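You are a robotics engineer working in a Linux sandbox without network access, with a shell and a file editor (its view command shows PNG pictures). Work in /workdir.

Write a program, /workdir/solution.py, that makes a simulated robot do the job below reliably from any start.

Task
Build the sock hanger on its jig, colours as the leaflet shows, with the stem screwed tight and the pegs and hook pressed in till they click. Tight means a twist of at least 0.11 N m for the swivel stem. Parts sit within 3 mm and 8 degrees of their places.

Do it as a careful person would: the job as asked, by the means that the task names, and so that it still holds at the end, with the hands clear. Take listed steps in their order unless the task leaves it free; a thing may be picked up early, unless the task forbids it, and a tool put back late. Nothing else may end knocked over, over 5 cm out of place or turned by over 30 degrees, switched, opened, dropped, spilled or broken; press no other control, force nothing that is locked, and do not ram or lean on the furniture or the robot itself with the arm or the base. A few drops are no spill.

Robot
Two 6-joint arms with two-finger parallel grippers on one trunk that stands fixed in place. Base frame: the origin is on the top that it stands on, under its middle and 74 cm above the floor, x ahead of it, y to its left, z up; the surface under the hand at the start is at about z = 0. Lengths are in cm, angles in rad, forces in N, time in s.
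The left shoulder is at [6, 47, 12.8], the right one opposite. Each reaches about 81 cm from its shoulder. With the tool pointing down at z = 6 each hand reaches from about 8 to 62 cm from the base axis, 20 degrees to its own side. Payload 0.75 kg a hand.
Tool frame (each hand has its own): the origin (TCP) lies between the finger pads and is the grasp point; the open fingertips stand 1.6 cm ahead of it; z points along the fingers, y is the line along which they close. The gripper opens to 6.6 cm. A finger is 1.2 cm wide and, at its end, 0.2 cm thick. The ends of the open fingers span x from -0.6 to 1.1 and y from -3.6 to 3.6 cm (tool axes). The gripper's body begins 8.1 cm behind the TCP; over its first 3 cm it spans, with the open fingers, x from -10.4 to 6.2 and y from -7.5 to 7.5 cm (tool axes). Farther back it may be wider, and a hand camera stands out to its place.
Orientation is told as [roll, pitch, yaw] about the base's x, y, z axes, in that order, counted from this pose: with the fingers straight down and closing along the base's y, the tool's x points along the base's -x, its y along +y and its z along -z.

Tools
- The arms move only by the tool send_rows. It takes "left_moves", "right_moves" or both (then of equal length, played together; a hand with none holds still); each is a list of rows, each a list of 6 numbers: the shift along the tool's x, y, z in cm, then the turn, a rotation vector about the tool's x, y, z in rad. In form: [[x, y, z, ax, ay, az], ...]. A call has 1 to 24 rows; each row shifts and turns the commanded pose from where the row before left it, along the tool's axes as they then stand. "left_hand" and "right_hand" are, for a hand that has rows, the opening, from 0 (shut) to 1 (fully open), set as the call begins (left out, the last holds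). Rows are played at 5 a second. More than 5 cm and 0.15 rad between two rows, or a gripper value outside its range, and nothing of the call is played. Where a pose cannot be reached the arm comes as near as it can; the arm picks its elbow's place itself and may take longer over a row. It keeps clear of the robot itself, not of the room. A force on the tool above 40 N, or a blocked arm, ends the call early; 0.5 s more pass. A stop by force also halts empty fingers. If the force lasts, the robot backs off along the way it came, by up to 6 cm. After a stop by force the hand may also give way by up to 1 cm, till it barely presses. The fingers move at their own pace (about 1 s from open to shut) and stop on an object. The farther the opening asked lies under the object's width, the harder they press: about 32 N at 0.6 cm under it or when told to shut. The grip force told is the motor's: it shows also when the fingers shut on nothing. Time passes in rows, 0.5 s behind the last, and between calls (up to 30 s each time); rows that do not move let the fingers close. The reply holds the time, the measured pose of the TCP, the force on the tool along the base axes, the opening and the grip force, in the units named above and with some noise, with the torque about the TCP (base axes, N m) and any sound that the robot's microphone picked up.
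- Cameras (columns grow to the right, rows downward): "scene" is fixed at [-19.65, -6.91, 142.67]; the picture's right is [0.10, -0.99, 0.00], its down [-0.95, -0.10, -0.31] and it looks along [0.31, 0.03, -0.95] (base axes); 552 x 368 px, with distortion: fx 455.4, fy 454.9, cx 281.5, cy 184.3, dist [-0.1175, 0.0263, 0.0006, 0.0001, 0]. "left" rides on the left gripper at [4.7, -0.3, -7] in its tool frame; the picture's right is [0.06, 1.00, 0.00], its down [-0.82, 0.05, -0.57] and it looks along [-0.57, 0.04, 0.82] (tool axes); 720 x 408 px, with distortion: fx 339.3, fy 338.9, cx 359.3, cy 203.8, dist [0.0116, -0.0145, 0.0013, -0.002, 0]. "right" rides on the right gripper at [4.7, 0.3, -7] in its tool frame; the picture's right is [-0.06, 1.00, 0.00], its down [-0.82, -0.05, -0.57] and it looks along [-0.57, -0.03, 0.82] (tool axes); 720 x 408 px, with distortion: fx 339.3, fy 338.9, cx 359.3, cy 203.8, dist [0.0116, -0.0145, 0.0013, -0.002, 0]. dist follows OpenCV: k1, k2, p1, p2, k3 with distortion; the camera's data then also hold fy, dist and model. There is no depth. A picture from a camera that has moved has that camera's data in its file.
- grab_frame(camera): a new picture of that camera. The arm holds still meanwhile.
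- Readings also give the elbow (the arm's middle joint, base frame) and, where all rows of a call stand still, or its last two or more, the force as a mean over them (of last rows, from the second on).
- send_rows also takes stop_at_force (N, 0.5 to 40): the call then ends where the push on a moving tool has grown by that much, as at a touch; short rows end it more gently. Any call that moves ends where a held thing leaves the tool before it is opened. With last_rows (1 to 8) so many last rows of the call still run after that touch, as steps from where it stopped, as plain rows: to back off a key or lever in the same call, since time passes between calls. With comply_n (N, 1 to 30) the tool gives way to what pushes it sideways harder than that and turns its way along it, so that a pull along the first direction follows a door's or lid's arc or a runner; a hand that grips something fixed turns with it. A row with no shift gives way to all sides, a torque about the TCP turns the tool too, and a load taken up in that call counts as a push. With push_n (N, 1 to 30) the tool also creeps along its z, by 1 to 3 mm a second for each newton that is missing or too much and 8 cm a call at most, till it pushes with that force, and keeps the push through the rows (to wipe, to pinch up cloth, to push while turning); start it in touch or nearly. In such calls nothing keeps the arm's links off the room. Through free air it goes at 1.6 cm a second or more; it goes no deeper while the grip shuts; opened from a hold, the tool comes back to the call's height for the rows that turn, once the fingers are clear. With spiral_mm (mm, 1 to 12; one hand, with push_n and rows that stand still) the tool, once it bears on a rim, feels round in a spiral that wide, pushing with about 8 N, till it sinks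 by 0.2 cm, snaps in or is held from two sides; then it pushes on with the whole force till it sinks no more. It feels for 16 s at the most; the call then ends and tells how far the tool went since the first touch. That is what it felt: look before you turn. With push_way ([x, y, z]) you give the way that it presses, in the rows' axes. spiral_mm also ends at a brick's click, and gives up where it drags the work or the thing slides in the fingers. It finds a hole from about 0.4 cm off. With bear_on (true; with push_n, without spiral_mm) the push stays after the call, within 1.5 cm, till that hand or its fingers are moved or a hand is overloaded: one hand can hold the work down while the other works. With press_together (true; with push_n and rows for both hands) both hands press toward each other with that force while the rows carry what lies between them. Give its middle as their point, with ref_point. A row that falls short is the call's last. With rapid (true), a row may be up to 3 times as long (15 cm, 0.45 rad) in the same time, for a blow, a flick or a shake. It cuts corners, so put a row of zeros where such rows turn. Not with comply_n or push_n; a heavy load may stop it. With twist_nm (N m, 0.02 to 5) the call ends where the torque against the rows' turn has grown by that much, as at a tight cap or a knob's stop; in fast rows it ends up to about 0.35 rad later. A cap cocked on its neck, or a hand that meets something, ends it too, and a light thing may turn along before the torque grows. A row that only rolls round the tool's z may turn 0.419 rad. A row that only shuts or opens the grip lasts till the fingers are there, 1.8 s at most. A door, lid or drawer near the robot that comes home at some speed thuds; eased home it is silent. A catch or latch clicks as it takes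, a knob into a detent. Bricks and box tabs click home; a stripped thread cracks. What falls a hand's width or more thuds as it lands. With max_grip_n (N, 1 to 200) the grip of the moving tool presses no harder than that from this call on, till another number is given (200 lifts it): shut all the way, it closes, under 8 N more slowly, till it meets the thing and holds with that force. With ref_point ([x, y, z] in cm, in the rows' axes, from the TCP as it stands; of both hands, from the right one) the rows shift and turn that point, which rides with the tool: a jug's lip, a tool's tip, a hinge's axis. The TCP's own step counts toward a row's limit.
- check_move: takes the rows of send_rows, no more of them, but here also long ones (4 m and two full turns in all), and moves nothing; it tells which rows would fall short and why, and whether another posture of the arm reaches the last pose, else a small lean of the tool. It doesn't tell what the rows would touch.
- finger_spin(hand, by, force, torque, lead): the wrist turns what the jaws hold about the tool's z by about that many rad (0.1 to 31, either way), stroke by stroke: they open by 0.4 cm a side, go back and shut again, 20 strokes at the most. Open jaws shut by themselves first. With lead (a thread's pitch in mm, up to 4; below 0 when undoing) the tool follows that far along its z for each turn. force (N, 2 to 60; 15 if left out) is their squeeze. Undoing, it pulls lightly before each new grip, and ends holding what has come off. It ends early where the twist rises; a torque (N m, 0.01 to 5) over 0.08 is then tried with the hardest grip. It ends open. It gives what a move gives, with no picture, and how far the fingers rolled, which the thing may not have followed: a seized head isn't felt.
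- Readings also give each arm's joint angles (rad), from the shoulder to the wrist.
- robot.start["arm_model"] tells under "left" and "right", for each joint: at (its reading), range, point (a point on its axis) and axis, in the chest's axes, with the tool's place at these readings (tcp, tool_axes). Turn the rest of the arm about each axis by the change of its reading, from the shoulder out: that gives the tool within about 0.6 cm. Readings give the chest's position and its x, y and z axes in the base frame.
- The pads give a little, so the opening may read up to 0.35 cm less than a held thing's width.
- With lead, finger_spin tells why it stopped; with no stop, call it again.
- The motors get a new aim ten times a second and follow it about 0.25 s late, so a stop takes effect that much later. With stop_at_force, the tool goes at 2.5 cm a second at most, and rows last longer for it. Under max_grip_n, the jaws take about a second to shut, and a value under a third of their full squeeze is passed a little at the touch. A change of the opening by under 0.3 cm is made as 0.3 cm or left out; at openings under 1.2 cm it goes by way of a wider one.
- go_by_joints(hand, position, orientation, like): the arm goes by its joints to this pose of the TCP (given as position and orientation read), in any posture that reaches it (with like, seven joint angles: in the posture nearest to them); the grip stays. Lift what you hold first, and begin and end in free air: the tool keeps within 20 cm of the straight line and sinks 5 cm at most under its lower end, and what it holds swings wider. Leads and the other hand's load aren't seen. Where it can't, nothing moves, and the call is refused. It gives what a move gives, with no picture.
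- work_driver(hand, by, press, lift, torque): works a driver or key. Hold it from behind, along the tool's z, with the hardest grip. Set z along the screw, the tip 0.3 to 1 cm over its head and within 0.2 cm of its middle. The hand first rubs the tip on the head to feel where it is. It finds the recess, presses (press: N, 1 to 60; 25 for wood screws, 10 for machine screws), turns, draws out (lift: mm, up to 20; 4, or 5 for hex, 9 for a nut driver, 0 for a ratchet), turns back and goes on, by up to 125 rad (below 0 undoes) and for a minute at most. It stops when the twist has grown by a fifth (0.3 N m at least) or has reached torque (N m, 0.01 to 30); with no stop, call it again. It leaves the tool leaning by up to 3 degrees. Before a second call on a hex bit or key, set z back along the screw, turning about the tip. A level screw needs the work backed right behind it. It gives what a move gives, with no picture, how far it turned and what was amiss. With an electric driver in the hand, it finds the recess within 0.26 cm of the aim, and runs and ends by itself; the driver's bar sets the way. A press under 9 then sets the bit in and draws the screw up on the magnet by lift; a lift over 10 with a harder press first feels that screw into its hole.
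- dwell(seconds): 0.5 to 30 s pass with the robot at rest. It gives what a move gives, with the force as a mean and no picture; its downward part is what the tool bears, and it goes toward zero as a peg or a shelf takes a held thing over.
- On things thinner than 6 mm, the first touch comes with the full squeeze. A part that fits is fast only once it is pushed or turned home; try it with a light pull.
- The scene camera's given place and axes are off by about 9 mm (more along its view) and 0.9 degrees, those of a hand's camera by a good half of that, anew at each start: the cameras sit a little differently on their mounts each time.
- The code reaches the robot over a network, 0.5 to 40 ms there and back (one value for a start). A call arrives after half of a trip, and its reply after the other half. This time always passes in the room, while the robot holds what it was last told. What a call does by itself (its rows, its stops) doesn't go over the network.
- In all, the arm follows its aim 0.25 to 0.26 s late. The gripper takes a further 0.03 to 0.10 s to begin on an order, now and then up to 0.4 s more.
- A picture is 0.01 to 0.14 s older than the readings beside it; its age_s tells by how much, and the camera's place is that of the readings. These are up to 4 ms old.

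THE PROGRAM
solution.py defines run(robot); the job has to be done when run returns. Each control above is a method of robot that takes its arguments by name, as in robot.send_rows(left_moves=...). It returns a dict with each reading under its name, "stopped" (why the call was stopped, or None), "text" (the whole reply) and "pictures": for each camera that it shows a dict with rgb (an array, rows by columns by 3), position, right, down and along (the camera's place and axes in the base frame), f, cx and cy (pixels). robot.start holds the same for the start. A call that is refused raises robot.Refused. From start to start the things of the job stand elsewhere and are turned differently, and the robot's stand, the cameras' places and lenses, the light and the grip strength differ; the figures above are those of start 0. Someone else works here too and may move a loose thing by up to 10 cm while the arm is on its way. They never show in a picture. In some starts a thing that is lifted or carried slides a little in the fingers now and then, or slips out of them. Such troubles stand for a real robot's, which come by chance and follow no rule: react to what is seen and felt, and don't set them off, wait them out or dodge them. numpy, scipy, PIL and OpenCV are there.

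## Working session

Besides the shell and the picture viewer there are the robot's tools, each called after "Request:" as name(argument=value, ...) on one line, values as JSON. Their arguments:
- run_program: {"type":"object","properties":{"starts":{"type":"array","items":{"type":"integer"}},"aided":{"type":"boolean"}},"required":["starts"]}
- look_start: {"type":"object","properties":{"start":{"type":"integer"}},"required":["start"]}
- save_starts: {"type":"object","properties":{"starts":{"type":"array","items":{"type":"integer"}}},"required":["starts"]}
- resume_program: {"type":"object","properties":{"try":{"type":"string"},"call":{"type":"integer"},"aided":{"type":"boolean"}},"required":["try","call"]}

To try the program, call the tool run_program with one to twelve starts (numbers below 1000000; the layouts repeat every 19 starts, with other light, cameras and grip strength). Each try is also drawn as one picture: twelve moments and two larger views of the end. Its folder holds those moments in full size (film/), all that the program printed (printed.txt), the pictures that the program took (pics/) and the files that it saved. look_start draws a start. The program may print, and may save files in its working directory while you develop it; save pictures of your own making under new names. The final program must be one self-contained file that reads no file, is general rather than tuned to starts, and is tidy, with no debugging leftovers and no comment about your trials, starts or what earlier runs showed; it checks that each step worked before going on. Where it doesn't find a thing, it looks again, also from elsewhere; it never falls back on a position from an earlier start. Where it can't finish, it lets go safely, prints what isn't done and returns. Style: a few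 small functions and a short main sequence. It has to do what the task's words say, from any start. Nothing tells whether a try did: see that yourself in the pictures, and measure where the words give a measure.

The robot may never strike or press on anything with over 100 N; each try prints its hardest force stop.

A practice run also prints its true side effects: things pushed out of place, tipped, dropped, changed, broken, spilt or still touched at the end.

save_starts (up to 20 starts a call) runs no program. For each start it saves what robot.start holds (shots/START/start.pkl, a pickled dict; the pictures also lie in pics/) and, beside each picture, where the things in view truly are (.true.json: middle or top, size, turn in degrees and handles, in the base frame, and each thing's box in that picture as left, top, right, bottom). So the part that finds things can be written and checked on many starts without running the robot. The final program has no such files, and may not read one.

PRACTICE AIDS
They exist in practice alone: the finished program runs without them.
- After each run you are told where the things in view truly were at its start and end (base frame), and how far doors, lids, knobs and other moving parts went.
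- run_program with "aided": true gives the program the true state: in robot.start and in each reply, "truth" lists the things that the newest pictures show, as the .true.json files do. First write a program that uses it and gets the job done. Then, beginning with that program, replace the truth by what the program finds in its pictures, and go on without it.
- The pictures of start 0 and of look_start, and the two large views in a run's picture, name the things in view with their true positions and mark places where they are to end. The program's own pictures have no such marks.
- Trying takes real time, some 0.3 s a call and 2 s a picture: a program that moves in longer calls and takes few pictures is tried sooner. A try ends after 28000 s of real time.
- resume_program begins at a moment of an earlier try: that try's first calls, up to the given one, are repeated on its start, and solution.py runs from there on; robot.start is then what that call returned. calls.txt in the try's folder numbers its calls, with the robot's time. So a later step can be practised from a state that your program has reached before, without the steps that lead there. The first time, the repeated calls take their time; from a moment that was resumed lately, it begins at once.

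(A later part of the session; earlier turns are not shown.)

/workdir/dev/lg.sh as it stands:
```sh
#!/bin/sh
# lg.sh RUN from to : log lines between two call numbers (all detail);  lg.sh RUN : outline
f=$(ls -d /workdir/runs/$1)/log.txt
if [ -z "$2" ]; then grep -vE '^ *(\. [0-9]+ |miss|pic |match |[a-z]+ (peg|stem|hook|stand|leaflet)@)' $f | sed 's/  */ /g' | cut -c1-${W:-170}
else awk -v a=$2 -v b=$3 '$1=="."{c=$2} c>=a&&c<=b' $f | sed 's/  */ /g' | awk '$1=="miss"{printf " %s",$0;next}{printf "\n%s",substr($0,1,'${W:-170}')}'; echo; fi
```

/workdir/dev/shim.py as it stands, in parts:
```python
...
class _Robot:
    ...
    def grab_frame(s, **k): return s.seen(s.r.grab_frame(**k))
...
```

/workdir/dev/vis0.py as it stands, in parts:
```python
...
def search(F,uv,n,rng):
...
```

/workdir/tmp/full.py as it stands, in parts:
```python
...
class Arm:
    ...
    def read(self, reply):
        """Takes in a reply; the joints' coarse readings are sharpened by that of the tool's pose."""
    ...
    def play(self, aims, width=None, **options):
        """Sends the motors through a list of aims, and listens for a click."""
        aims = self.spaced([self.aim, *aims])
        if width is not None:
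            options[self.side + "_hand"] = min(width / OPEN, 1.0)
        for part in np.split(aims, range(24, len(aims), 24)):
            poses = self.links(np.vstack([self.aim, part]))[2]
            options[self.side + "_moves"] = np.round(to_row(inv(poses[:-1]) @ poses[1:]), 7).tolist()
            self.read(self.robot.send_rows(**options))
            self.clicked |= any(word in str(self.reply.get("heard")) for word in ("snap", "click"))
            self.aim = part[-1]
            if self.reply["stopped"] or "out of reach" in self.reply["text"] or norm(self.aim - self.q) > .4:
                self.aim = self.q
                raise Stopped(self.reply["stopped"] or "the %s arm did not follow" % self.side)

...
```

View /workdir/tmp/a.png

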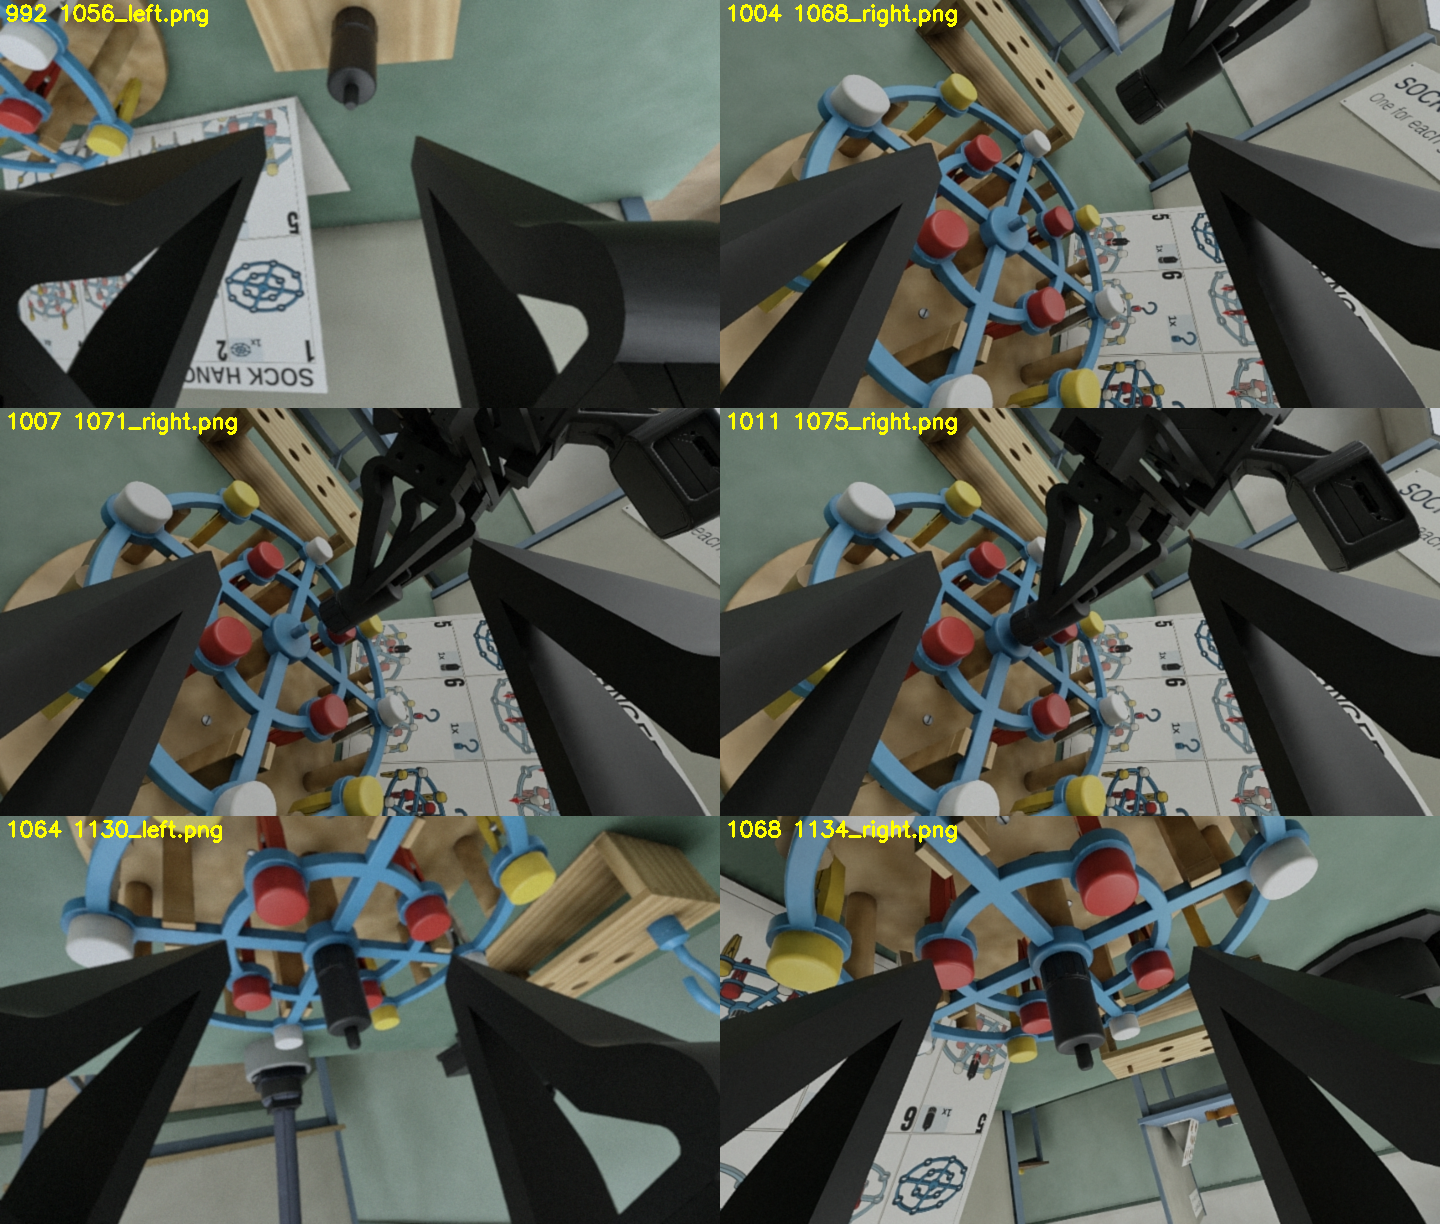

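```bash
cd /workdir; cat > dev/pics.py <<'E'
# pics.py RUN from to [n]: the hand pictures of an unaided run between two calls -> tmp/a.png
import cv2,glob,numpy as np,re,sys
run,a,b=sys.argv[1],int(sys.argv[2]),int(sys.argv[3])
fs=sorted(glob.glob(f'/workdir/runs/{run}/pics/*.png'),key=lambda f:int(re.search(r'(\d+)_\w+\.png',f)[1]))
fs=[f for f in fs if not f.split('/')[-1].startswith('000')]
calls=[l.split() for l in open(f'/workdir/runs/{run}/calls.txt') if 'grab' in l]
sel=[(c,f) for c,f in zip(calls,fs) if a<=int(c[0])<=b]
print([(c[0],c[1],f.split('/')[-1]) for c,f in sel])
ims=[]
for c,f in sel[:6]:
    im=cv2.imread(f);cv2.putText(im,c[0]+' '+f.split('/')[-1],(5,20),0,.7,(0,255,255),2);ims.append(im)
if len(ims)%2: ims.append(ims[0]*0)
cv2.imwrite('/workdir/tmp/a.png',np.vstack([np.hstack(ims[k:k+2]) for k in range(0,len(ims),2)]))
E
python dev/pics.py 059_start125 1069 1125; awk '$1>1066 && $1<1122' runs/059_start125/calls.txt | tr '\n' ';' | sed 's/send_rows/m/g; s/ s / /g'
```

```text
[('1070', '1962.2', '1136_right.png'), ('1083', '1985.3', '1149_left.png'), ('1086', '1991.3', '1152_left.png'), ('1095', '2003.0', '1161_left.png'), ('1114', '2035.3', '1181_left.png'), ('1117', '2041.4', '1184_right.png'), ('1120', '2047.5', '1187_left.png'), ('1122', '2049.1', '1189_left.png'), ('1124', '2050.6', '1191_left.png')]
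1067 1959.5 m;1068 1959.5 grab_frame;1069 1962.2 m;1070 1962.2 grab_frame;1071 1963.4 m;1072 1965.8 m;1073 1967.5 m;1074 1969.1 m;1075 1970.6 m;1076 1972.0 m;1077 1973.3 m;1078 1976.0 m;1079 1977.9 m;1080 1979.4 m;1081 1982.0 m;1082 1985.3 m;1083 1985.3 grab_frame;1084 1990.0 m;1085 1991.3 m;1086 1991.3 grab_frame;1087 1993.0 m;1088 1994.3 m;1089 1996.0 m;1090 1997.2 m;1091 1998.3 m;1092 2000.0 m;1093 2001.3 m;1094 2002.9 m;1095 2003.0 grab_frame;1096 2005.0 m;1097 2006.3 m;1098 2007.6 m;1099 2008.8 m;1100 2010.3 m;1101 2013.2 m;1102 2014.3 m;1103 2017.1 m;1104 2018.9 m;1105 2020.5 m;1106 2022.2 m;1107 2023.7 m;1108 2025.3 m;1109 2027.4 m;1110 2028.1 go_by_joints;1111 2031.7 m;1112 2032.4 go_by_joints;1113 2035.3 m;1114 2035.3 grab_frame;1115 2038.1 m;1116 2041.3 m;1117 2041.4 grab_frame;1118 2045.2 m;1119 2047.5 m;1120 2047.5 grab_frame;1121 2049.1 m;
```

View /workdir/tmp/a.png

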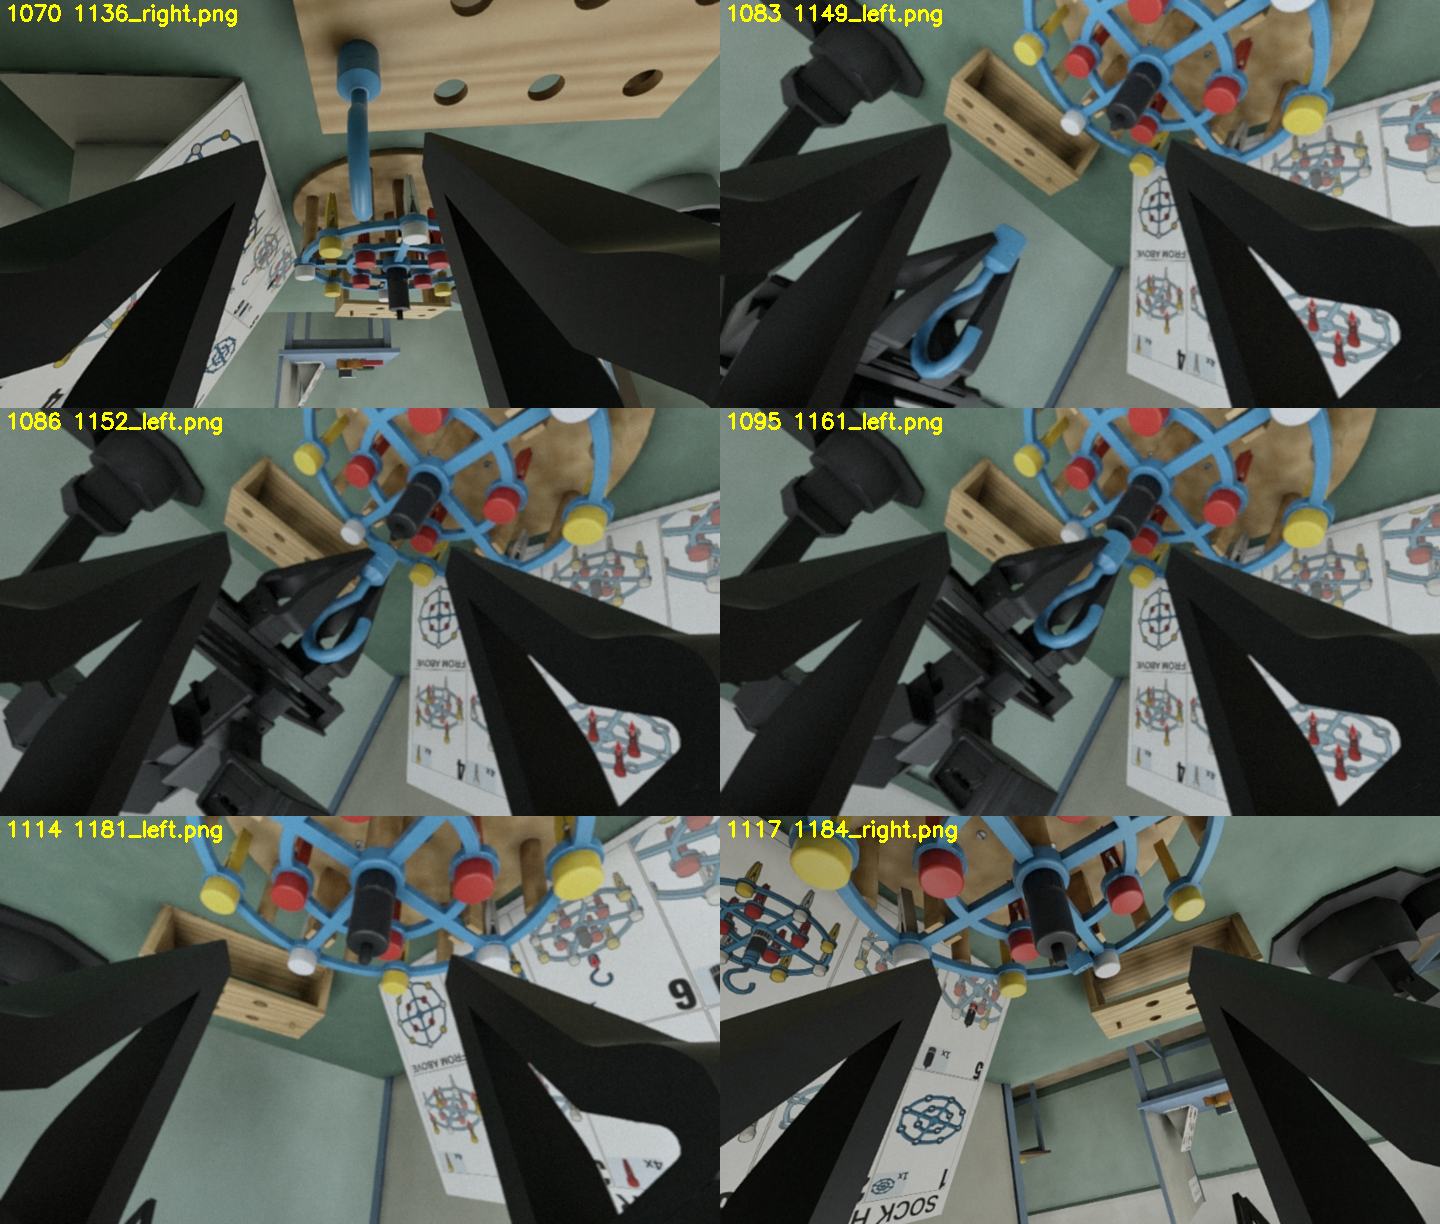

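```bash
cd /workdir; python - <<'E'
import cv2,numpy as np
P='runs/059_start125/pics/'
ims=[cv2.resize(cv2.imread(P+f)[y:y+220,x:x+200],None,fx=3,fy=3,interpolation=cv2.INTER_CUBIC) for f,x,y in (('1152_left.png',270,50),('1161_left.png',290,50))]
cv2.imwrite('tmp/a.png',np.hstack(ims))
E
cat src/c_things.py
```

```text
# ---------------------------------------------------------------- the things, and how they are found

class Kind:
    """The shape of a thing, made of convex pieces, and the ways in which it may stand or lie."""

    def __init__(self, name, rests, rods=(), boxes=(), inside=None, outside=()):
        self.name, self.rests, self.solids, balls = name, rests, list(boxes), []
        self.pieces = self.covers = [box_corners(solid) for solid in boxes]
        for a, b in np.array(rods, float):
            length, around = norm(b[:3] - a[:3]), np.arange(16) * np.pi / 8
            pose = shift((a + b)[:3] / 2) @ turn(Y, np.arctan2(b[X] - a[X], b[Z] - a[Z]))
            self.solids.append(Solid(pose, (0, 0, length / 2), (a[3] + b[3]) / 2, 0))
            self.pieces.append(carry(pose, np.array([(r * np.cos(t), r * np.sin(t), z) for t in around
                                                     for z, r in ((-length / 2, a[3]), (length / 2, b[3]))])))
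            balls.extend(np.linspace(a, b, int(length) + 3)[1:-1])
        self.balls = np.array(balls)
        around = at(turn(Z, np.arange(6) * np.pi / 3) @ shift(.6, 0, 0))
        self.body = np.array([ball[:3] + ball[3] * way for ball in balls for way in around])
        self.inside = self.balls[:, :3] if inside is None else np.array(inside, float)
        self.outside = np.array(outside, float).reshape(-1, 3)

    def outline(self, view, pose, pixels):
        """How far the pixels lie outside the thing's picture."""
        distances = []
        for piece in self.pieces:
            corners = hull(view.project(carry(pose, piece)))
            normals = unit(np.roll(corners, -1, 0) - corners)[:, ::-1] * [1, -1]
            distances.append((pixels @ normals.T - (corners * normals).sum(1)).max(1))
        return np.min(distances, 0)


def drum(z0, r0, z1, r1):
    return (0, 0, z0, r0), (0, 0, z1, r1)


def box(x, y, z, *half):
    return Solid(shift(x, y, z), half, 0, 0)


def box_corners(solid):
    return carry(solid.pose, grid(*[(-half, half) for half in solid.half]).T)


STAND_TOP = 7.4
ARC = [(2.1 * np.cos(t), 0, 5.3 + 2.1 * np.sin(t), .42) for t in np.linspace(-np.pi / 2, 3.5, 10)]
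PEG = Kind("peg", [shift(0, 0, 1.25) @ turn(Y, -1.44)],
           rods=[drum(-.7, 1.2, .7, 1.2), drum(-1.7, .85, 0, .87), drum(-6.9, .4, -1, .65)],
           inside=[(0, y, z) for y in (-.8, 0, .8) for z in (-.35, .35)] + [(0, 0, -1.3 - .7 * k) for k in range(8)],
           outside=[(0, y * side, z) for side in (1, -1) for y, z in
                    ((.6, 1.6), (1.9, 0), (1.3, -2.8), (1.2, -4), (1.1, -5.2), (1.1, -6.3), (.3, -7.7))])
PEG.balls = np.insert(PEG.balls, 4, (0, 0, -6.7, .4), 0)  # the very tip of its tail, which catches under edges
STEM = Kind("stem", [shift(0, 0, 3.7), shift(0, 0, STAND_TOP + 3.7), shift(0, 0, 1.3) @ turn(Y, np.pi / 2)],
            rods=[drum(-3.7, 1.3, 1.3, 1.3), drum(0, .38, 2.5, .38)],
            inside=grid((-.7, .7), (-.7, .7), (-3, -1, 1)).T, outside=grid((-2.5, 2.5), (-2.5, 2.5), (-1, 1)).T)
HOOK = Kind("hook", [shift(0, 0, 1.5), shift(0, 0, STAND_TOP + 1.5), shift(0, 0, 1.1) @ turn(X, 1.66)],
            rods=[drum(-1.5, 1.1, .85, 1.1), drum(0, .45, 3.4, .42), *zip(ARC, ARC[1:])])
BLOCK = box(0, 0, -3.7, 11, 5.8, 3.7)  # the space that a stand takes up
STAND = Kind("stand", [shift(0, 0, STAND_TOP)], boxes=[BLOCK],
             inside=grid((-10, -7, -2.7, 2.7, 7, 10), (-4.8, 0, 4.8), [0]).T,
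             outside=np.vstack([grid((-9, -3, 3, 9), (-7.3, 7.3), [0]).T, grid((-12.5, 12.5), (-4, 0, 4), [0]).T]))
STAND.solids = [box(0, 0, -.7, 11, 5.8, .7), box(10.3, 0, -3.7, .7, 5.8, 3.7), box(-10.3, 0, -3.7, .7, 5.8, 3.7),
                box(0, 0, -7.2, 11, 5.8, .2)]  # its long sides are open, and a peg may lie on its floor
STAND.covers = [box_corners(solid) for solid in STAND.solids[:3]]
LEAFLET = Kind("leaflet", [turn(Y, np.pi / 6) @ shift(0, 0, 13)],
               boxes=[box(.1, 0, 2.5, .1, 21, 15),
                      Solid(shift(0, 0, -13) @ turn(Y, -np.pi / 6) @ shift(10, 0, .1), (9.6, 21, .1), 0, 0)],
               inside=np.vstack([grid([0], (-19.5, -11, -1, 9, 19.5), (-11, -2.5, 2.5, 10.5)).T]),
               outside=np.vstack([grid([-.5], (-18, -9, 0, 9, 18), [-14]).T, grid([0], (-23, 23), (-11, -7, -3)).T]))
JIG = Kind("jig", [], rods=[drum(0, 13, 1.2, 13), drum(0, 12.05, RING_TOP, 12.05), drum(RING_TOP, .9, 10.2, .9),
                            *[((x, y, RING_BOTTOM, 1.4), (x, y, z, 1.4)) for x, y, z in EYES[4:]]])
FOOT = Kind("foot", [], rods=[drum(0, 11.2, .7, 11.2), drum(0, 8, 17, 8)])
FOOT.solids[0] = Solid(shift(0, 0, 4.5), (0, 0, 4.5), 11.7, 0)  # the room that the robot keeps round it
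MAST = Kind("mast", [], rods=[drum(0, 6, 8, 6), ((0, 0, 0, 3.5), (-3, 0, 20, 3.5))])
FLAT = (.5, .5, 0, 0, 0, .2)  # how freely a thing shifts and turns in a fit


class Thing:
    def __init__(self, kind, colour, pose):
        self.kind, self.colour, self.pose = kind, colour, pose

    def __str__(self):
        return "%s %s" % (self.colour, self.kind.name)

    def solids(self, pad=0):
        return [solid._replace(pose=self.pose @ solid.pose, pad=pad) for solid in self.kind.solids]

    def hide_in(self, views):
        for view, piece in product(views, self.kind.covers):
            view.hide(carry(self.pose, piece))

    def match(self, views, poses=None):
        """How much more the thing's colour shows inside it than around it, and how much of it is in view."""
        poses = self.pose if poses is None else poses
        inside, seen = evidence(views, self.colour, carry(poses, self.kind.inside))
        outside = evidence(views, self.colour, carry(poses, self.kind.outside))[0]
        return inside.mean(-1) - outside.sum(-1) / max(len(self.kind.outside), 1), seen.mean(-1)

    def lacks(self, view):
        """How much of the thing is in view but has not its colour."""
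        inside, seen = evidence([view], self.colour, carry(self.pose, self.kind.inside))
        return np.mean(seen & (inside < .2))

    def support(self, views):
        """How many of the pixels that the thing covers have its colour, less those that have not."""
        total = 0
        for view in views:
            shape = np.zeros_like(view.clear)
            for piece in self.kind.pieces:
                cv2.fillConvexPoly(shape, view.corners(carry(self.pose, piece)), 1)
            total += np.sum(np.where(view.colour(self.colour)[shape & view.clear > 0] > 50, 1, -.6))
        return total

    def refine(self, views, spread, frame=np.eye(4), blurs=(5, 2.5, 1.3)):
        """Fits the pose to the views; the spread tells how freely it may shift and turn along a frame's axes."""
        free, pivot = np.flatnonzero(spread), shift(at(self.pose) - at(frame)) @ frame

        def moved(numbers):
            return pivot @ from_row(np.bincount(free, numbers, 6)) @ inv(pivot) @ self.pose

        def outline(view, numbers, pixels):
            return self.kind.outline(view, moved(numbers), pixels)
        self.pose = moved(fit(views, self.colour, outline, np.array(spread)[free], blurs))

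    def refine_at_rest(self, views):
        """Fits the pose of a thing that stands or lies; a peg is also tried end for end."""
        self.refine(views, FLAT)
        if self.kind is PEG:
            middle = shift(at(self.pose @ shift(0, 0, -3.1)))
            turned = Thing(PEG, self.colour, middle @ turn(Z, np.pi) @ inv(middle) @ self.pose)
            turned.refine(views, FLAT)
            if turned.support(views) > 1.12 * abs(self.support(views)):
                self.pose = turned.pose


def find(views, kind, colour, count, least=.45):
    """Up to so many things of a kind and colour, the clearest first. They are then hidden in the views."""
    step = .5 if len(kind.balls) else 1.5
    x, y = grid(np.arange(3, 75, step), np.arange(-56, 56, step))
    rests = np.repeat([shift(0, 0, rest[Z, 3]) @ shift(-at(rest)) @ rest for rest in kind.rests], len(x), 0)
    places = np.tile(shift(x, y, 0), (len(kind.rests), 1, 1))
    likely = evidence(views, colour, at(places) + at(rests))[0] > .45
    poses = (places[likely] @ turn(Z, np.arange(0, 6.2, np.pi / 18))[:, None] @ rests[likely]).reshape(-1, 4, 4)
    found = []
    for _ in range(count + 3):
        match = Thing(kind, colour, None).match(views, poses)[0]
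        poses = poses[np.argsort(-match)[:min(np.sum(match > least - .15), 3000)]]
        if len(found) == count or not len(poses):
            break
        thing = Thing(kind, colour, poses[0])
        near = sorted(views, key=lambda view: norm(at(view.pose) - at(poses[0])) / (thing.match([view])[1] + .01))
        thing.refine_at_rest(near[:4])
        if thing.match(views)[0] > least:
            found.append(thing)
            thing.hide_in(views)
        poses = poses[norm(at(poses) - at(poses[0]), axis=1) > 1]
    return found
```

View /workdir/tmp/a.png

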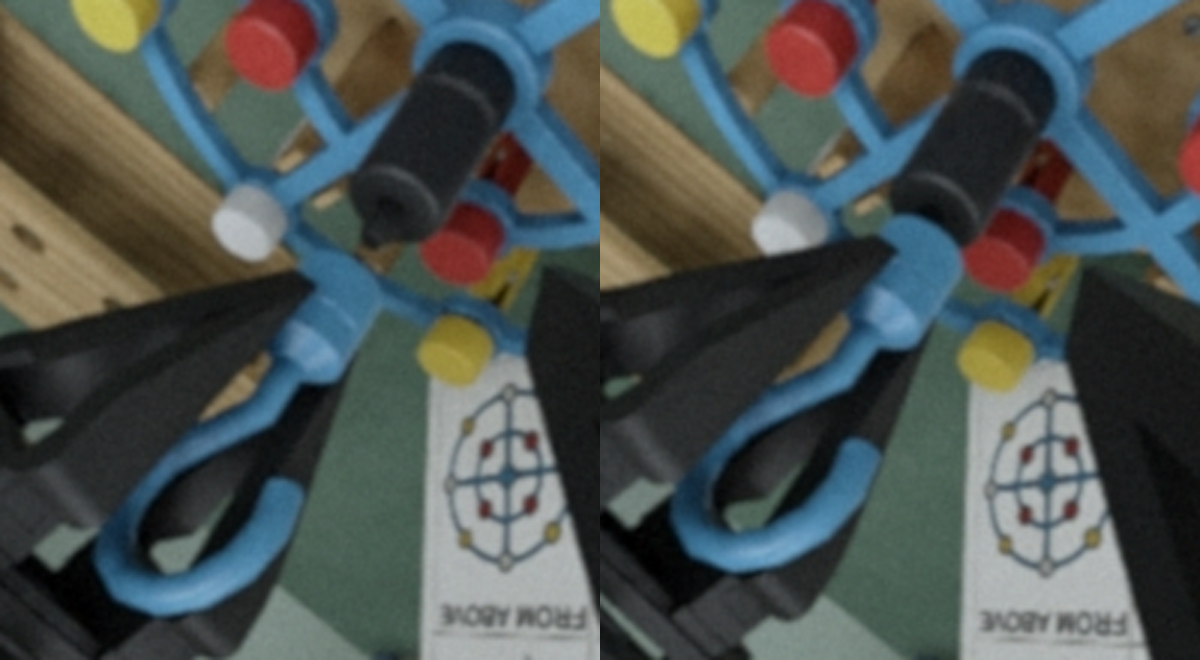

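```bash
cd /workdir; cat > solution.py <<'E'
def run(robot):
    r = robot.start
    print({k: r[k] for k in ("right_position", "right_orientation", "right_wrist_force", "right_width", "right_joint angles")})
    for t in robot.grab_frame(camera="left")["truth"]:
        if "peg" not in t["name"]: print(t)
E
```

```text
(no output)
```

Request:
resume_program(try="059_start125", call=1085, aided=true)

```text
start 125: the program ran to its end; ended at 1991 s after 1 calls; force stops 0; side effects: sh hook is still touched; picture: runs/060_start125/film.png
truly, at the start (base frame, cm): hanging peg middle [16.3, 17.1, 0.8], turned -93.0 degrees; hanging peg middle [35.4, -12.4, 0.9], turned 97.0 degrees; hanging peg middle [29.0, 41.5, 0.8], turned -179.0 degrees; hanging peg middle [47.4, -29.1, 0.9], turned 120.0 degrees; hanging peg middle [45.0, -13.0, 0.8], turned -40.0 degrees; hanging peg middle [39.2, 20.6, 0.8], turned -45.0 degrees; hanging peg middle [39.8, -34.0, 0.8], turned -90.0 degrees; hanging peg middle [51.3, 33.3, 0.8], turned 132.0 degrees; hanging peg middle [27.4, -30.3, 0.9], turned -69.0 degrees; hanging peg middle [20.3, 40.8, 0.8], turned 56.0 degrees; hanging peg middle [49.2, -24.3, 0.9], turned 124.0 degrees; swivel stem middle [39.5, 32.2, 10.5], turned -94.0 degrees; swivel hook middle [42.8, -22.0, 12.1], turned -90.0 degrees; hanger ring middle [36.0, 5.0, 8.9], turned -90.0 degrees; peg stand middle [34.5, -22.0, 4.3], turned -90.0 degrees; peg stand middle [31.2, 32.8, 4.3], turned -94.0 degrees
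truly, at the end (base frame, cm): hanging peg middle [36.1, 16.4, 6.0], turned 169.0 degrees; hanging peg middle [35.9, -6.5, 6.0], turned 170.0 degrees; hanging peg middle [24.5, 5.1, 6.0], turned 171.0 degrees; hanging peg middle [47.5, 4.8, 6.1], turned -159.0 degrees; hanging peg middle [28.0, 13.2, 6.0], turned -80.0 degrees; hanging peg middle [44.1, -3.0, 6.1], turned 163.0 degrees; hanging peg middle [44.2, 13.1, 6.0], turned -102.0 degrees; hanging peg middle [27.9, -3.1, 6.0], turned 73.0 degrees; hanging peg middle [31.7, 0.8, 6.1], turned 73.0 degrees; hanging peg middle [31.8, 9.2, 6.0], turned -171.0 degrees; hanging peg middle [40.2, 0.7, 6.0], turned 80.0 degrees; hanging peg middle [40.3, 9.1, 6.0], turned 170.0 degrees; swivel stem middle [36.0, 5.0, 11.9], turned -165.0 degrees; swivel hook middle [36.0, 4.8, 21.0], turned -113.0 degrees; hanger ring middle [36.0, 5.0, 8.9], turned -90.0 degrees; leaflet middle [60.6, 4.0, 13.3], turned -90.0 degrees
{'right_position': [35.9, 4.27, 18.71], 'right_orientation': [0.044, -0.443, 1.117], 'right_wrist_force': [-2.6, -3.4, -0.7], 'right_width': 2.07, 'right_joint angles': [1.012, 0.559, 0.0, 0.956, 0.094, 1.192, -0.131]}
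{'name': 'swivel stem', 'centre': [36.0, 5.0, 11.9], 'size': [2.6, 2.6, 6.2], 'yaw': -165.0, 'tilt': 0, 'foot_top_z': [8.8, 15.0]}
{'name': 'swivel hook', 'centre': [36.0, 4.8, 21.0], 'size': [5.2, 2.2, 9.4], 'yaw': -113.0, 'tilt': 0, 'foot_top_z': [16.3, 25.7]}
{'name': 'hanger ring', 'centre': [36.0, 5.0, 8.9], 'size': [25.9, 25.9, 2.6], 'yaw': -90.0, 'tilt': 0, 'foot_top_z': [7.6, 10.2]}
{'name': 'leaflet', 'centre': [60.6, 4.0, 13.3], 'size': [42.0, 19.3, 26.5], 'yaw': -90.0, 'tilt': 0, 'foot_top_z': [0.0, 26.5]}
```

Request:
resume_program(try="059_start125", call=1099, aided=true)

```text
start 125: the program ran to its end; ended at 2009 s after 1 calls; force stops 0; side effects: none; picture: runs/061_start125/film.png
truly, at the start (base frame, cm): hanging peg middle [16.3, 17.1, 0.8], turned -93.0 degrees; hanging peg middle [35.4, -12.4, 0.9], turned 97.0 degrees; hanging peg middle [29.0, 41.5, 0.8], turned -179.0 degrees; hanging peg middle [47.4, -29.1, 0.9], turned 120.0 degrees; hanging peg middle [45.0, -13.0, 0.8], turned -40.0 degrees; hanging peg middle [39.2, 20.6, 0.8], turned -45.0 degrees; hanging peg middle [39.8, -34.0, 0.8], turned -90.0 degrees; hanging peg middle [51.3, 33.3, 0.8], turned 132.0 degrees; hanging peg middle [27.4, -30.3, 0.9], turned -69.0 degrees; hanging peg middle [20.3, 40.8, 0.8], turned 56.0 degrees; hanging peg middle [49.2, -24.3, 0.9], turned 124.0 degrees; swivel stem middle [39.5, 32.2, 10.5], turned -94.0 degrees; swivel hook middle [42.8, -22.0, 12.1], turned -90.0 degrees; hanger ring middle [36.0, 5.0, 8.9], turned -90.0 degrees; peg stand middle [34.5, -22.0, 4.3], turned -90.0 degrees; peg stand middle [31.2, 32.8, 4.3], turned -94.0 degrees
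truly, at the end (base frame, cm): hanging peg middle [36.1, 16.4, 6.0], turned 169.0 degrees; hanging peg middle [35.9, -6.5, 6.0], turned 170.0 degrees; hanging peg middle [24.5, 5.1, 6.0], turned 171.0 degrees; hanging peg middle [47.5, 4.8, 6.1], turned -159.0 degrees; hanging peg middle [28.0, 13.2, 6.0], turned -80.0 degrees; hanging peg middle [44.1, -3.0, 6.1], turned 163.0 degrees; hanging peg middle [44.2, 13.1, 6.0], turned -102.0 degrees; hanging peg middle [27.9, -3.1, 6.0], turned 73.0 degrees; hanging peg middle [31.7, 0.8, 6.1], turned 73.0 degrees; hanging peg middle [31.8, 9.2, 6.0], turned -171.0 degrees; hanging peg middle [40.2, 0.7, 6.0], turned 80.0 degrees; hanging peg middle [40.3, 9.1, 6.0], turned 170.0 degrees; swivel stem middle [36.0, 5.0, 11.9], turned -165.0 degrees; swivel hook middle [38.6, 12.9, 5.2], turned 48.0 degrees; hanger ring middle [36.0, 5.0, 8.9], turned -90.0 degrees; leaflet middle [60.6, 4.0, 13.3], turned -90.0 degrees
{'right_position': [36.0, 4.62, 16.59], 'right_orientation': [0.049, -0.464, 1.112], 'right_wrist_force': [-1.0, -1.4, 0.6], 'right_width': 4.17, 'right_joint angles': [1.014, 0.555, 0.0, 1.04, 0.103, 1.091, -0.136]}
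{'name': 'swivel stem', 'centre': [36.0, 5.0, 11.9], 'size': [2.6, 2.6, 6.2], 'yaw': -165.0, 'tilt': 0, 'foot_top_z': [8.8, 15.0]}
{'name': 'swivel hook', 'centre': [38.7, 13.0, 5.6], 'size': [5.2, 2.2, 9.4], 'yaw': 48.0, 'tilt': 150, 'foot_top_z': [0.2, 10.9]}
{'name': 'hanger ring', 'centre': [36.0, 5.0, 8.9], 'size': [25.9, 25.9, 2.6], 'yaw': -90.0, 'tilt': 0, 'foot_top_z': [7.6, 10.2]}
{'name': 'leaflet', 'centre': [60.6, 4.0, 13.3], 'size': [42.0, 19.3, 26.5], 'yaw': -90.0, 'tilt': 0, 'foot_top_z': [0.0, 26.5]}
```

```bash
cd /workdir; cp tmp/final_v1.py solution.py
```

```text
(no output)
```

```bash
cd /workdir; cat > solution.py <<'E'
def run(robot):
    r = robot.start
    print({k: r[k] for k in ("right_position", "right_orientation", "right_wrist_force", "right_width", "right_joint angles")})
    for t in robot.grab_frame(camera="left")["truth"]:
        if "hook" in t["name"]: print(t)
    robot.grab_frame(camera="right")
E
```

```text
(no output)
```

Request:
resume_program(try="059_start125", call=1098, aided=true)

```text
start 125: the program ran to its end; ended at 2008 s after 2 calls; force stops 0; side effects: sh hook is still touched; picture: runs/062_start125/film.png
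truly, at the start (base frame, cm): hanging peg middle [16.3, 17.1, 0.8], turned -93.0 degrees; hanging peg middle [35.4, -12.4, 0.9], turned 97.0 degrees; hanging peg middle [29.0, 41.5, 0.8], turned -179.0 degrees; hanging peg middle [47.4, -29.1, 0.9], turned 120.0 degrees; hanging peg middle [45.0, -13.0, 0.8], turned -40.0 degrees; hanging peg middle [39.2, 20.6, 0.8], turned -45.0 degrees; hanging peg middle [39.8, -34.0, 0.8], turned -90.0 degrees; hanging peg middle [51.3, 33.3, 0.8], turned 132.0 degrees; hanging peg middle [27.4, -30.3, 0.9], turned -69.0 degrees; hanging peg middle [20.3, 40.8, 0.8], turned 56.0 degrees; hanging peg middle [49.2, -24.3, 0.9], turned 124.0 degrees; swivel stem middle [39.5, 32.2, 10.5], turned -94.0 degrees; swivel hook middle [42.8, -22.0, 12.1], turned -90.0 degrees; hanger ring middle [36.0, 5.0, 8.9], turned -90.0 degrees; peg stand middle [34.5, -22.0, 4.3], turned -90.0 degrees; peg stand middle [31.2, 32.8, 4.3], turned -94.0 degrees
truly, at the end (base frame, cm): hanging peg middle [36.1, 16.4, 6.0], turned 169.0 degrees; hanging peg middle [35.9, -6.5, 6.0], turned 170.0 degrees; hanging peg middle [24.5, 5.1, 6.0], turned 171.0 degrees; hanging peg middle [47.5, 4.8, 6.1], turned -159.0 degrees; hanging peg middle [28.0, 13.2, 6.0], turned -80.0 degrees; hanging peg middle [44.1, -3.0, 6.1], turned 163.0 degrees; hanging peg middle [44.2, 13.1, 6.0], turned -102.0 degrees; hanging peg middle [27.9, -3.1, 6.0], turned 73.0 degrees; hanging peg middle [31.7, 0.8, 6.1], turned 73.0 degrees; hanging peg middle [31.8, 9.2, 6.0], turned -171.0 degrees; hanging peg middle [40.2, 0.7, 6.0], turned 80.0 degrees; hanging peg middle [40.3, 9.1, 6.0], turned 170.0 degrees; swivel stem middle [36.0, 5.0, 11.9], turned -165.0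 degrees; swivel hook middle [36.1, 5.2, 19.7], turned -113.0 degrees; hanger ring middle [36.0, 5.0, 8.9], turned -90.0 degrees; leaflet middle [60.6, 4.0, 13.3], turned -90.0 degrees
{'right_position': [36.1, 4.75, 17.42], 'right_orientation': [0.044, -0.489, 1.112], 'right_wrist_force': [-0.7, 0.3, 8.9], 'right_width': 2.07, 'right_joint angles': [1.014, 0.543, 0.0, 1.04, 0.101, 1.079, -0.136]}
{'name': 'swivel hook', 'centre': [36.1, 5.2, 19.7], 'size': [5.2, 2.2, 9.4], 'yaw': -113.0, 'tilt': 3, 'foot_top_z': [14.9, 24.5]}
```

```bash
cd /workdir; cp tmp/final_v1.py solution.py; for r in runs/05[348]_start*/; do awk -v r=$r '/> set_in .*hook/{f=1} f&&/< watch/{n++; print r, $0} /> press_hook/{f=0}' $r/log.txt; done | sed 's/runs\///; s/hold.*TRUE-EST/T-E/; s/cpu.*//; s/ *< watch blue hook@//; s/_start/ /' | awk 'NR%2==0' | head -40
```

```text
053 76/   < watch  blue hook@[30.8   0.07 15.96][-0.01 -0.    1.  ] T-E [-0.02  0.12  0.04] tilt 1/0 
053 78/   < watch  blue hook@[36.52  4.71 16.09][ 0. -0.  1.] T-E [-0.   -0.02  0.01] tilt 0/0 
053 81/   < watch  blue hook@[35.79 -4.86 15.98][-0.01 -0.01  1.  ] T-E [-0.    0.05  0.02] tilt 1/1 
053 83/   < watch  blue hook@[31.02  0.01 16.15][-0.01 -0.01  1.  ] T-E [ 0.01 -0.03  0.05] tilt 1/0 
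053 85/   < watch  blue hook@[36.14 -5.04 16.15][-0.01 -0.01  1.  ] T-E [-0.01 -0.04  0.05] tilt 1/1 
053 86/   < watch  blue hook@[31.29 -0.11 16.12][-0.01 -0.01  1.  ] T-E [-0.04  0.05 -0.02] tilt 0/1 
053 88/   < watch  blue hook@[35.88 -5.21 16.08][-0. -0.  1.] T-E [-0.05 -0.06  0.02] tilt 0/0 
053 89/   < watch  blue hook@[36.12  5.12 16.03][-0.01 -0.01  1.  ] T-E [-0.05  0.02  0.07] tilt 1/1 
053 90/   < watch  blue hook@[35.65  5.17 15.95][-0.   -0.01  1.  ] T-E [ 0.02 -0.04 -0.05] tilt 1/1 
053 92/   < watch  blue hook@[35.54  4.92 15.87][-0. -0.  1.] T-E [-0.06  0.03  0.03] tilt 1/0 
053 93/   < watch  blue hook@[36.66  5.48 15.88][-0.   -0.01  1.  ] T-E [ 0.04 -0.02  0.02] tilt 0/0 
053 94/   < watch  blue hook@[35.46 -4.69 15.95][0.01 0.   1.  ] T-E [0.   0.06 0.05] tilt 1/0 
054 100/   < watch  blue hook@[35.85 -4.91 16.16][-0.01 -0.01  1.  ] T-E [ 0.06 -0.08 -0.06] tilt 0/1 
054 101/   < watch  blue hook@[31.05  0.05 16.08][ 0. -0.  1.] T-E [-0.01 -0.02  0.02] tilt 0/0 
054 102/   < watch  blue hook@[31.05  0.05 15.96][-0.01 -0.02  1.  ] T-E [0.07 0.06 0.04] tilt 0/1 
054 103/   < watch  blue hook@[36.17  4.08 15.7 ][0. 0. 1.] T-E [0.09 0.15 0.1 ] tilt 0/0 
054 104/   < watch  blue hook@[36.2  -5.02 15.97][ 0. -0.  1.] T-E [-0.    0.02 -0.07] tilt 0/0 
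054 105/   < watch  blue hook@[31.39 -0.2  16.14][-0.01 -0.01  1.  ] T-E [-0.04  0.03  0.06] tilt 0/1 
054 106/   < watch  blue hook@[35.68  5.34 15.92][0.   0.01 1.  ] T-E [0.1  0.08 0.08] tilt 2/1 
054 95/   < watch  blue hook@[30.79  0.08 16.06][-0.   -0.01  1.  ] T-E [ 0.02 -0.06 -0.06] tilt 0/0 
054 96/   < watch  blue hook@[36.12 -4.33 15.95][-0. -0.  1.] T-E [0.09 0.04 0.05] tilt 0/0 
054 97/   < watch  blue hook@[36.57  4.67 15.79][0. 0. 1.] T-E [-0.02  0.05  0.01] tilt 0/0 
054 98/   < watch  blue hook@[36.51  4.64 16.11][0. 0. 1.] T-E [-0.    0.12  0.09] tilt 0/0 
054 99/   < watch  blue hook@[36.1   4.93 16.04][ 0.   -0.01  1.  ] T-E [ 0.03  0.05 -0.04] tilt 1/0 
058 107/   < watch  blue hook@[35.84 -5.15 15.95][-0.   -0.01  1.  ] T-E [ 0.01 -0.1   0.05] tilt 0/1 
058 108/   < watch  blue hook@[36.01  5.21 16.05][-0.   -0.01  1.  ] T-E [ 0.02  0.01 -0.05] tilt 0/1 
058 109/   < watch  blue hook@[35.62  5.23 15.96][-0.01 -0.02  1.  ] T-E [ 0.06 -0.11 -0.06] tilt 1/1 
058 110/   < watch  blue hook@[35.85 -4.88 16.11][-0.01 -0.01  1.  ] T-E [ 0.06  0.01 -0.01] tilt 0/1 
058 111/   < watch  blue hook@[35.43  5.07 16.17][-0.01 -0.01  1.  ] T-E [-0.04 -0.03  0.03] tilt 0/1 
058 112/   < watch  blue hook@[36.76  5.54 16.12][0. 0. 1.] T-E [ 0.05 -0.07 -0.02] tilt 1/0 
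058 113/   < watch  blue hook@[35.42 -4.73 16.14][ 0.   -0.01  1.  ] T-E [-0.06 -0.07  0.06] tilt 0/0 
058 114/   < watch  blue hook@[30.79  0.09 15.95][-0. -0.  1.] T-E [ 0.01  0.07 -0.05] tilt 0/0 
058 115/   < watch  blue hook@[36.19 -4.53 15.83][-0.  0.  1.] T-E [0.03 0.01 0.07] tilt 0/0 
058 116/   < watch  blue hook@[36.52  4.7  16.01][-0. -0.  1.] T-E [-0.02 -0.02 -0.01] tilt 0/0 
058 117/   < watch  blue hook@[36.52  4.65 15.86][ 0. -0.  1.] T-E [-0.03  0.03  0.14] tilt 1/0 
058 118/   < watch  blue hook@[35.95  4.88 15.86][-0. -0.  1.] T-E [0.06 0.21 0.04] tilt 1/0 
```

```bash
cd /workdir; cat > dev/t_dip.py <<'E'
# heights measured by the second watch (part dipped), by kind
import re,sys,glob,numpy as np
R={}
for f in sorted(sum([glob.glob(f'/workdir/runs/{p}/log.txt') for p in sys.argv[1:]],[])):
    L=open(f).read().split('\n');second=False
    for i,l in enumerate(L):
        if '> watch' in l: second=len(l.split('call')[0].split())>4
        m=re.search(r'< watch +\w+ (\w+)@\[(.*?)\].*?(TRUE-EST \[(.*?)\])?( tilt|cpu)',l)
        if m and second:
            z=float(m[2].split()[2]);e=float(m[4].split()[2]) if m[4] else np.nan
            nxt=next(x for x in L[i:] if '> leave' in x or '> come_near' in x or '!!' in x)
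            R.setdefault(m[1],[]).append((z,z+e,'leave' in nxt,f.split('/')[-2]))
for k,r in R.items():
    a=np.array([x[:3] for x in r],float);ok=a[:,2]>0
    print(k,len(a),'let go: est',np.percentile(a[ok,0],[0,10,50,90,99,100]).round(2),'true',np.nanpercentile(a[ok,1],[0,10,50,90,99,100]).round(2))
    print('  highest let go',[(x[0],round(x[1],2),x[3]) for x in sorted(r,reverse=True) if x[2]][:8])
    print('  retried',[(x[0],round(x[1],2),x[3]) for x in r if not x[2]])
E
python dev/t_dip.py '05[348]_start*'; grep -v "send_rows$\|grab_frame$\|go_by_joints$" runs/059_start120/calls.txt | head; cat runs/059_start120/printed.txt; grep -h -A12 "> leave.*hook" runs/058_start11[0-3]/log.txt | grep -m8 "plan_pick\|> leave\|miss" | head -0; sh dev/lg.sh 058_start110 | awk '/> set_in .*hook/{f=1} f' | cut -c1-150 | head -48
```

```text
peg 440 let go: est [13.03 13.98 14.16 14.3  14.4  14.54] true [13.6 14.  14.2 14.3 14.4 14.5]
  highest let go [(14.54, 14.3, '058_start117'), (14.44, 14.3, '058_start110'), (14.44, 14.29, '054_start99'), (14.41, 14.3, '053_start85'), (14.4, 14.3, '053_start94'), (14.4, 13.77, '053_start90'), (14.39, 14.3, '058_start111'), (14.38, 14.3, '058_start113')]
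  retried [(14.36, 13.94, '053_start81'), (12.8, 12.27, '053_start85'), (15.73, 15.18, '053_start85'), (15.2, 15.3, '058_start107'), (15.07, 15.2, '058_start107'), (15.13, 15.29, '058_start107'), (14.98, 14.19, '058_start118'), (14.4, 14.18, '058_start118')]
stem 36 let go: est [12.97 13.2  13.34 13.51 13.63 13.64] true [13.1 13.1 13.3 13.5 13.6 13.6]
  highest let go [(13.64, 13.5, '054_start101'), (13.6, 13.5, '054_start106'), (13.58, 13.5, '053_start78'), (13.52, 13.6, '054_start95'), (13.5, 13.5, '058_start108'), (13.5, 13.5, '054_start99'), (13.48, 13.5, '053_start86'), (13.48, 13.4, '053_start94')]
  retried []
hook 36 let go: est [15.7  15.86 16.   16.14 16.17 16.17] true [15.8 15.9 16.  16.2 16.2 16.2]
  highest let go [(16.17, 16.2, '058_start111'), (16.16, 16.1, '054_start100'), (16.15, 16.2, '053_start85'), (16.15, 16.2, '053_start83'), (16.14, 16.2, '058_start113'), (16.14, 16.2, '054_start105'), (16.12, 16.1, '058_start112'), (16.12, 16.1, '053_start86')]
  retried []
The hanger is built.
 > set_in right blue hook(0.0,0.0) call 853 ev 254
 > come_near right blue hook(0.0,0.0) 0 call 853 ev 255
 < come_near view133 cpu 0.4
 > watch right view133 call 857 ev 256
 < watch blue hook@[35.85 -4.96 18.4 ][0. 0. 1.] hold [ 0.27 -0. 0.89] [-0.45 -0. -0.89] TRUE-EST [ 0.02 0.04 -0. ] tilt 0/0 cpu 0.4
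 > watch right view133 [] call 862 ev 257
 < watch blue hook@[35.85 -4.88 16.11][-0.01 -0.01 1. ] hold [0.24 0. 0.93] [-0.43 -0. -0.9 ] TRUE-EST [ 0.06 0.01 -0.01] tilt 0/1 cpu 0.2
 > leave right blue hook(0.0,0.0) call 864 ev 258
 > press_hook blue hook(0.0,0.0) call 866 ev 259
 > press right arr call 876 ev 260
 > leave right blue hook(0.0,0.0) call 883 ev 261
> clear_hands call 885 ev 262
```

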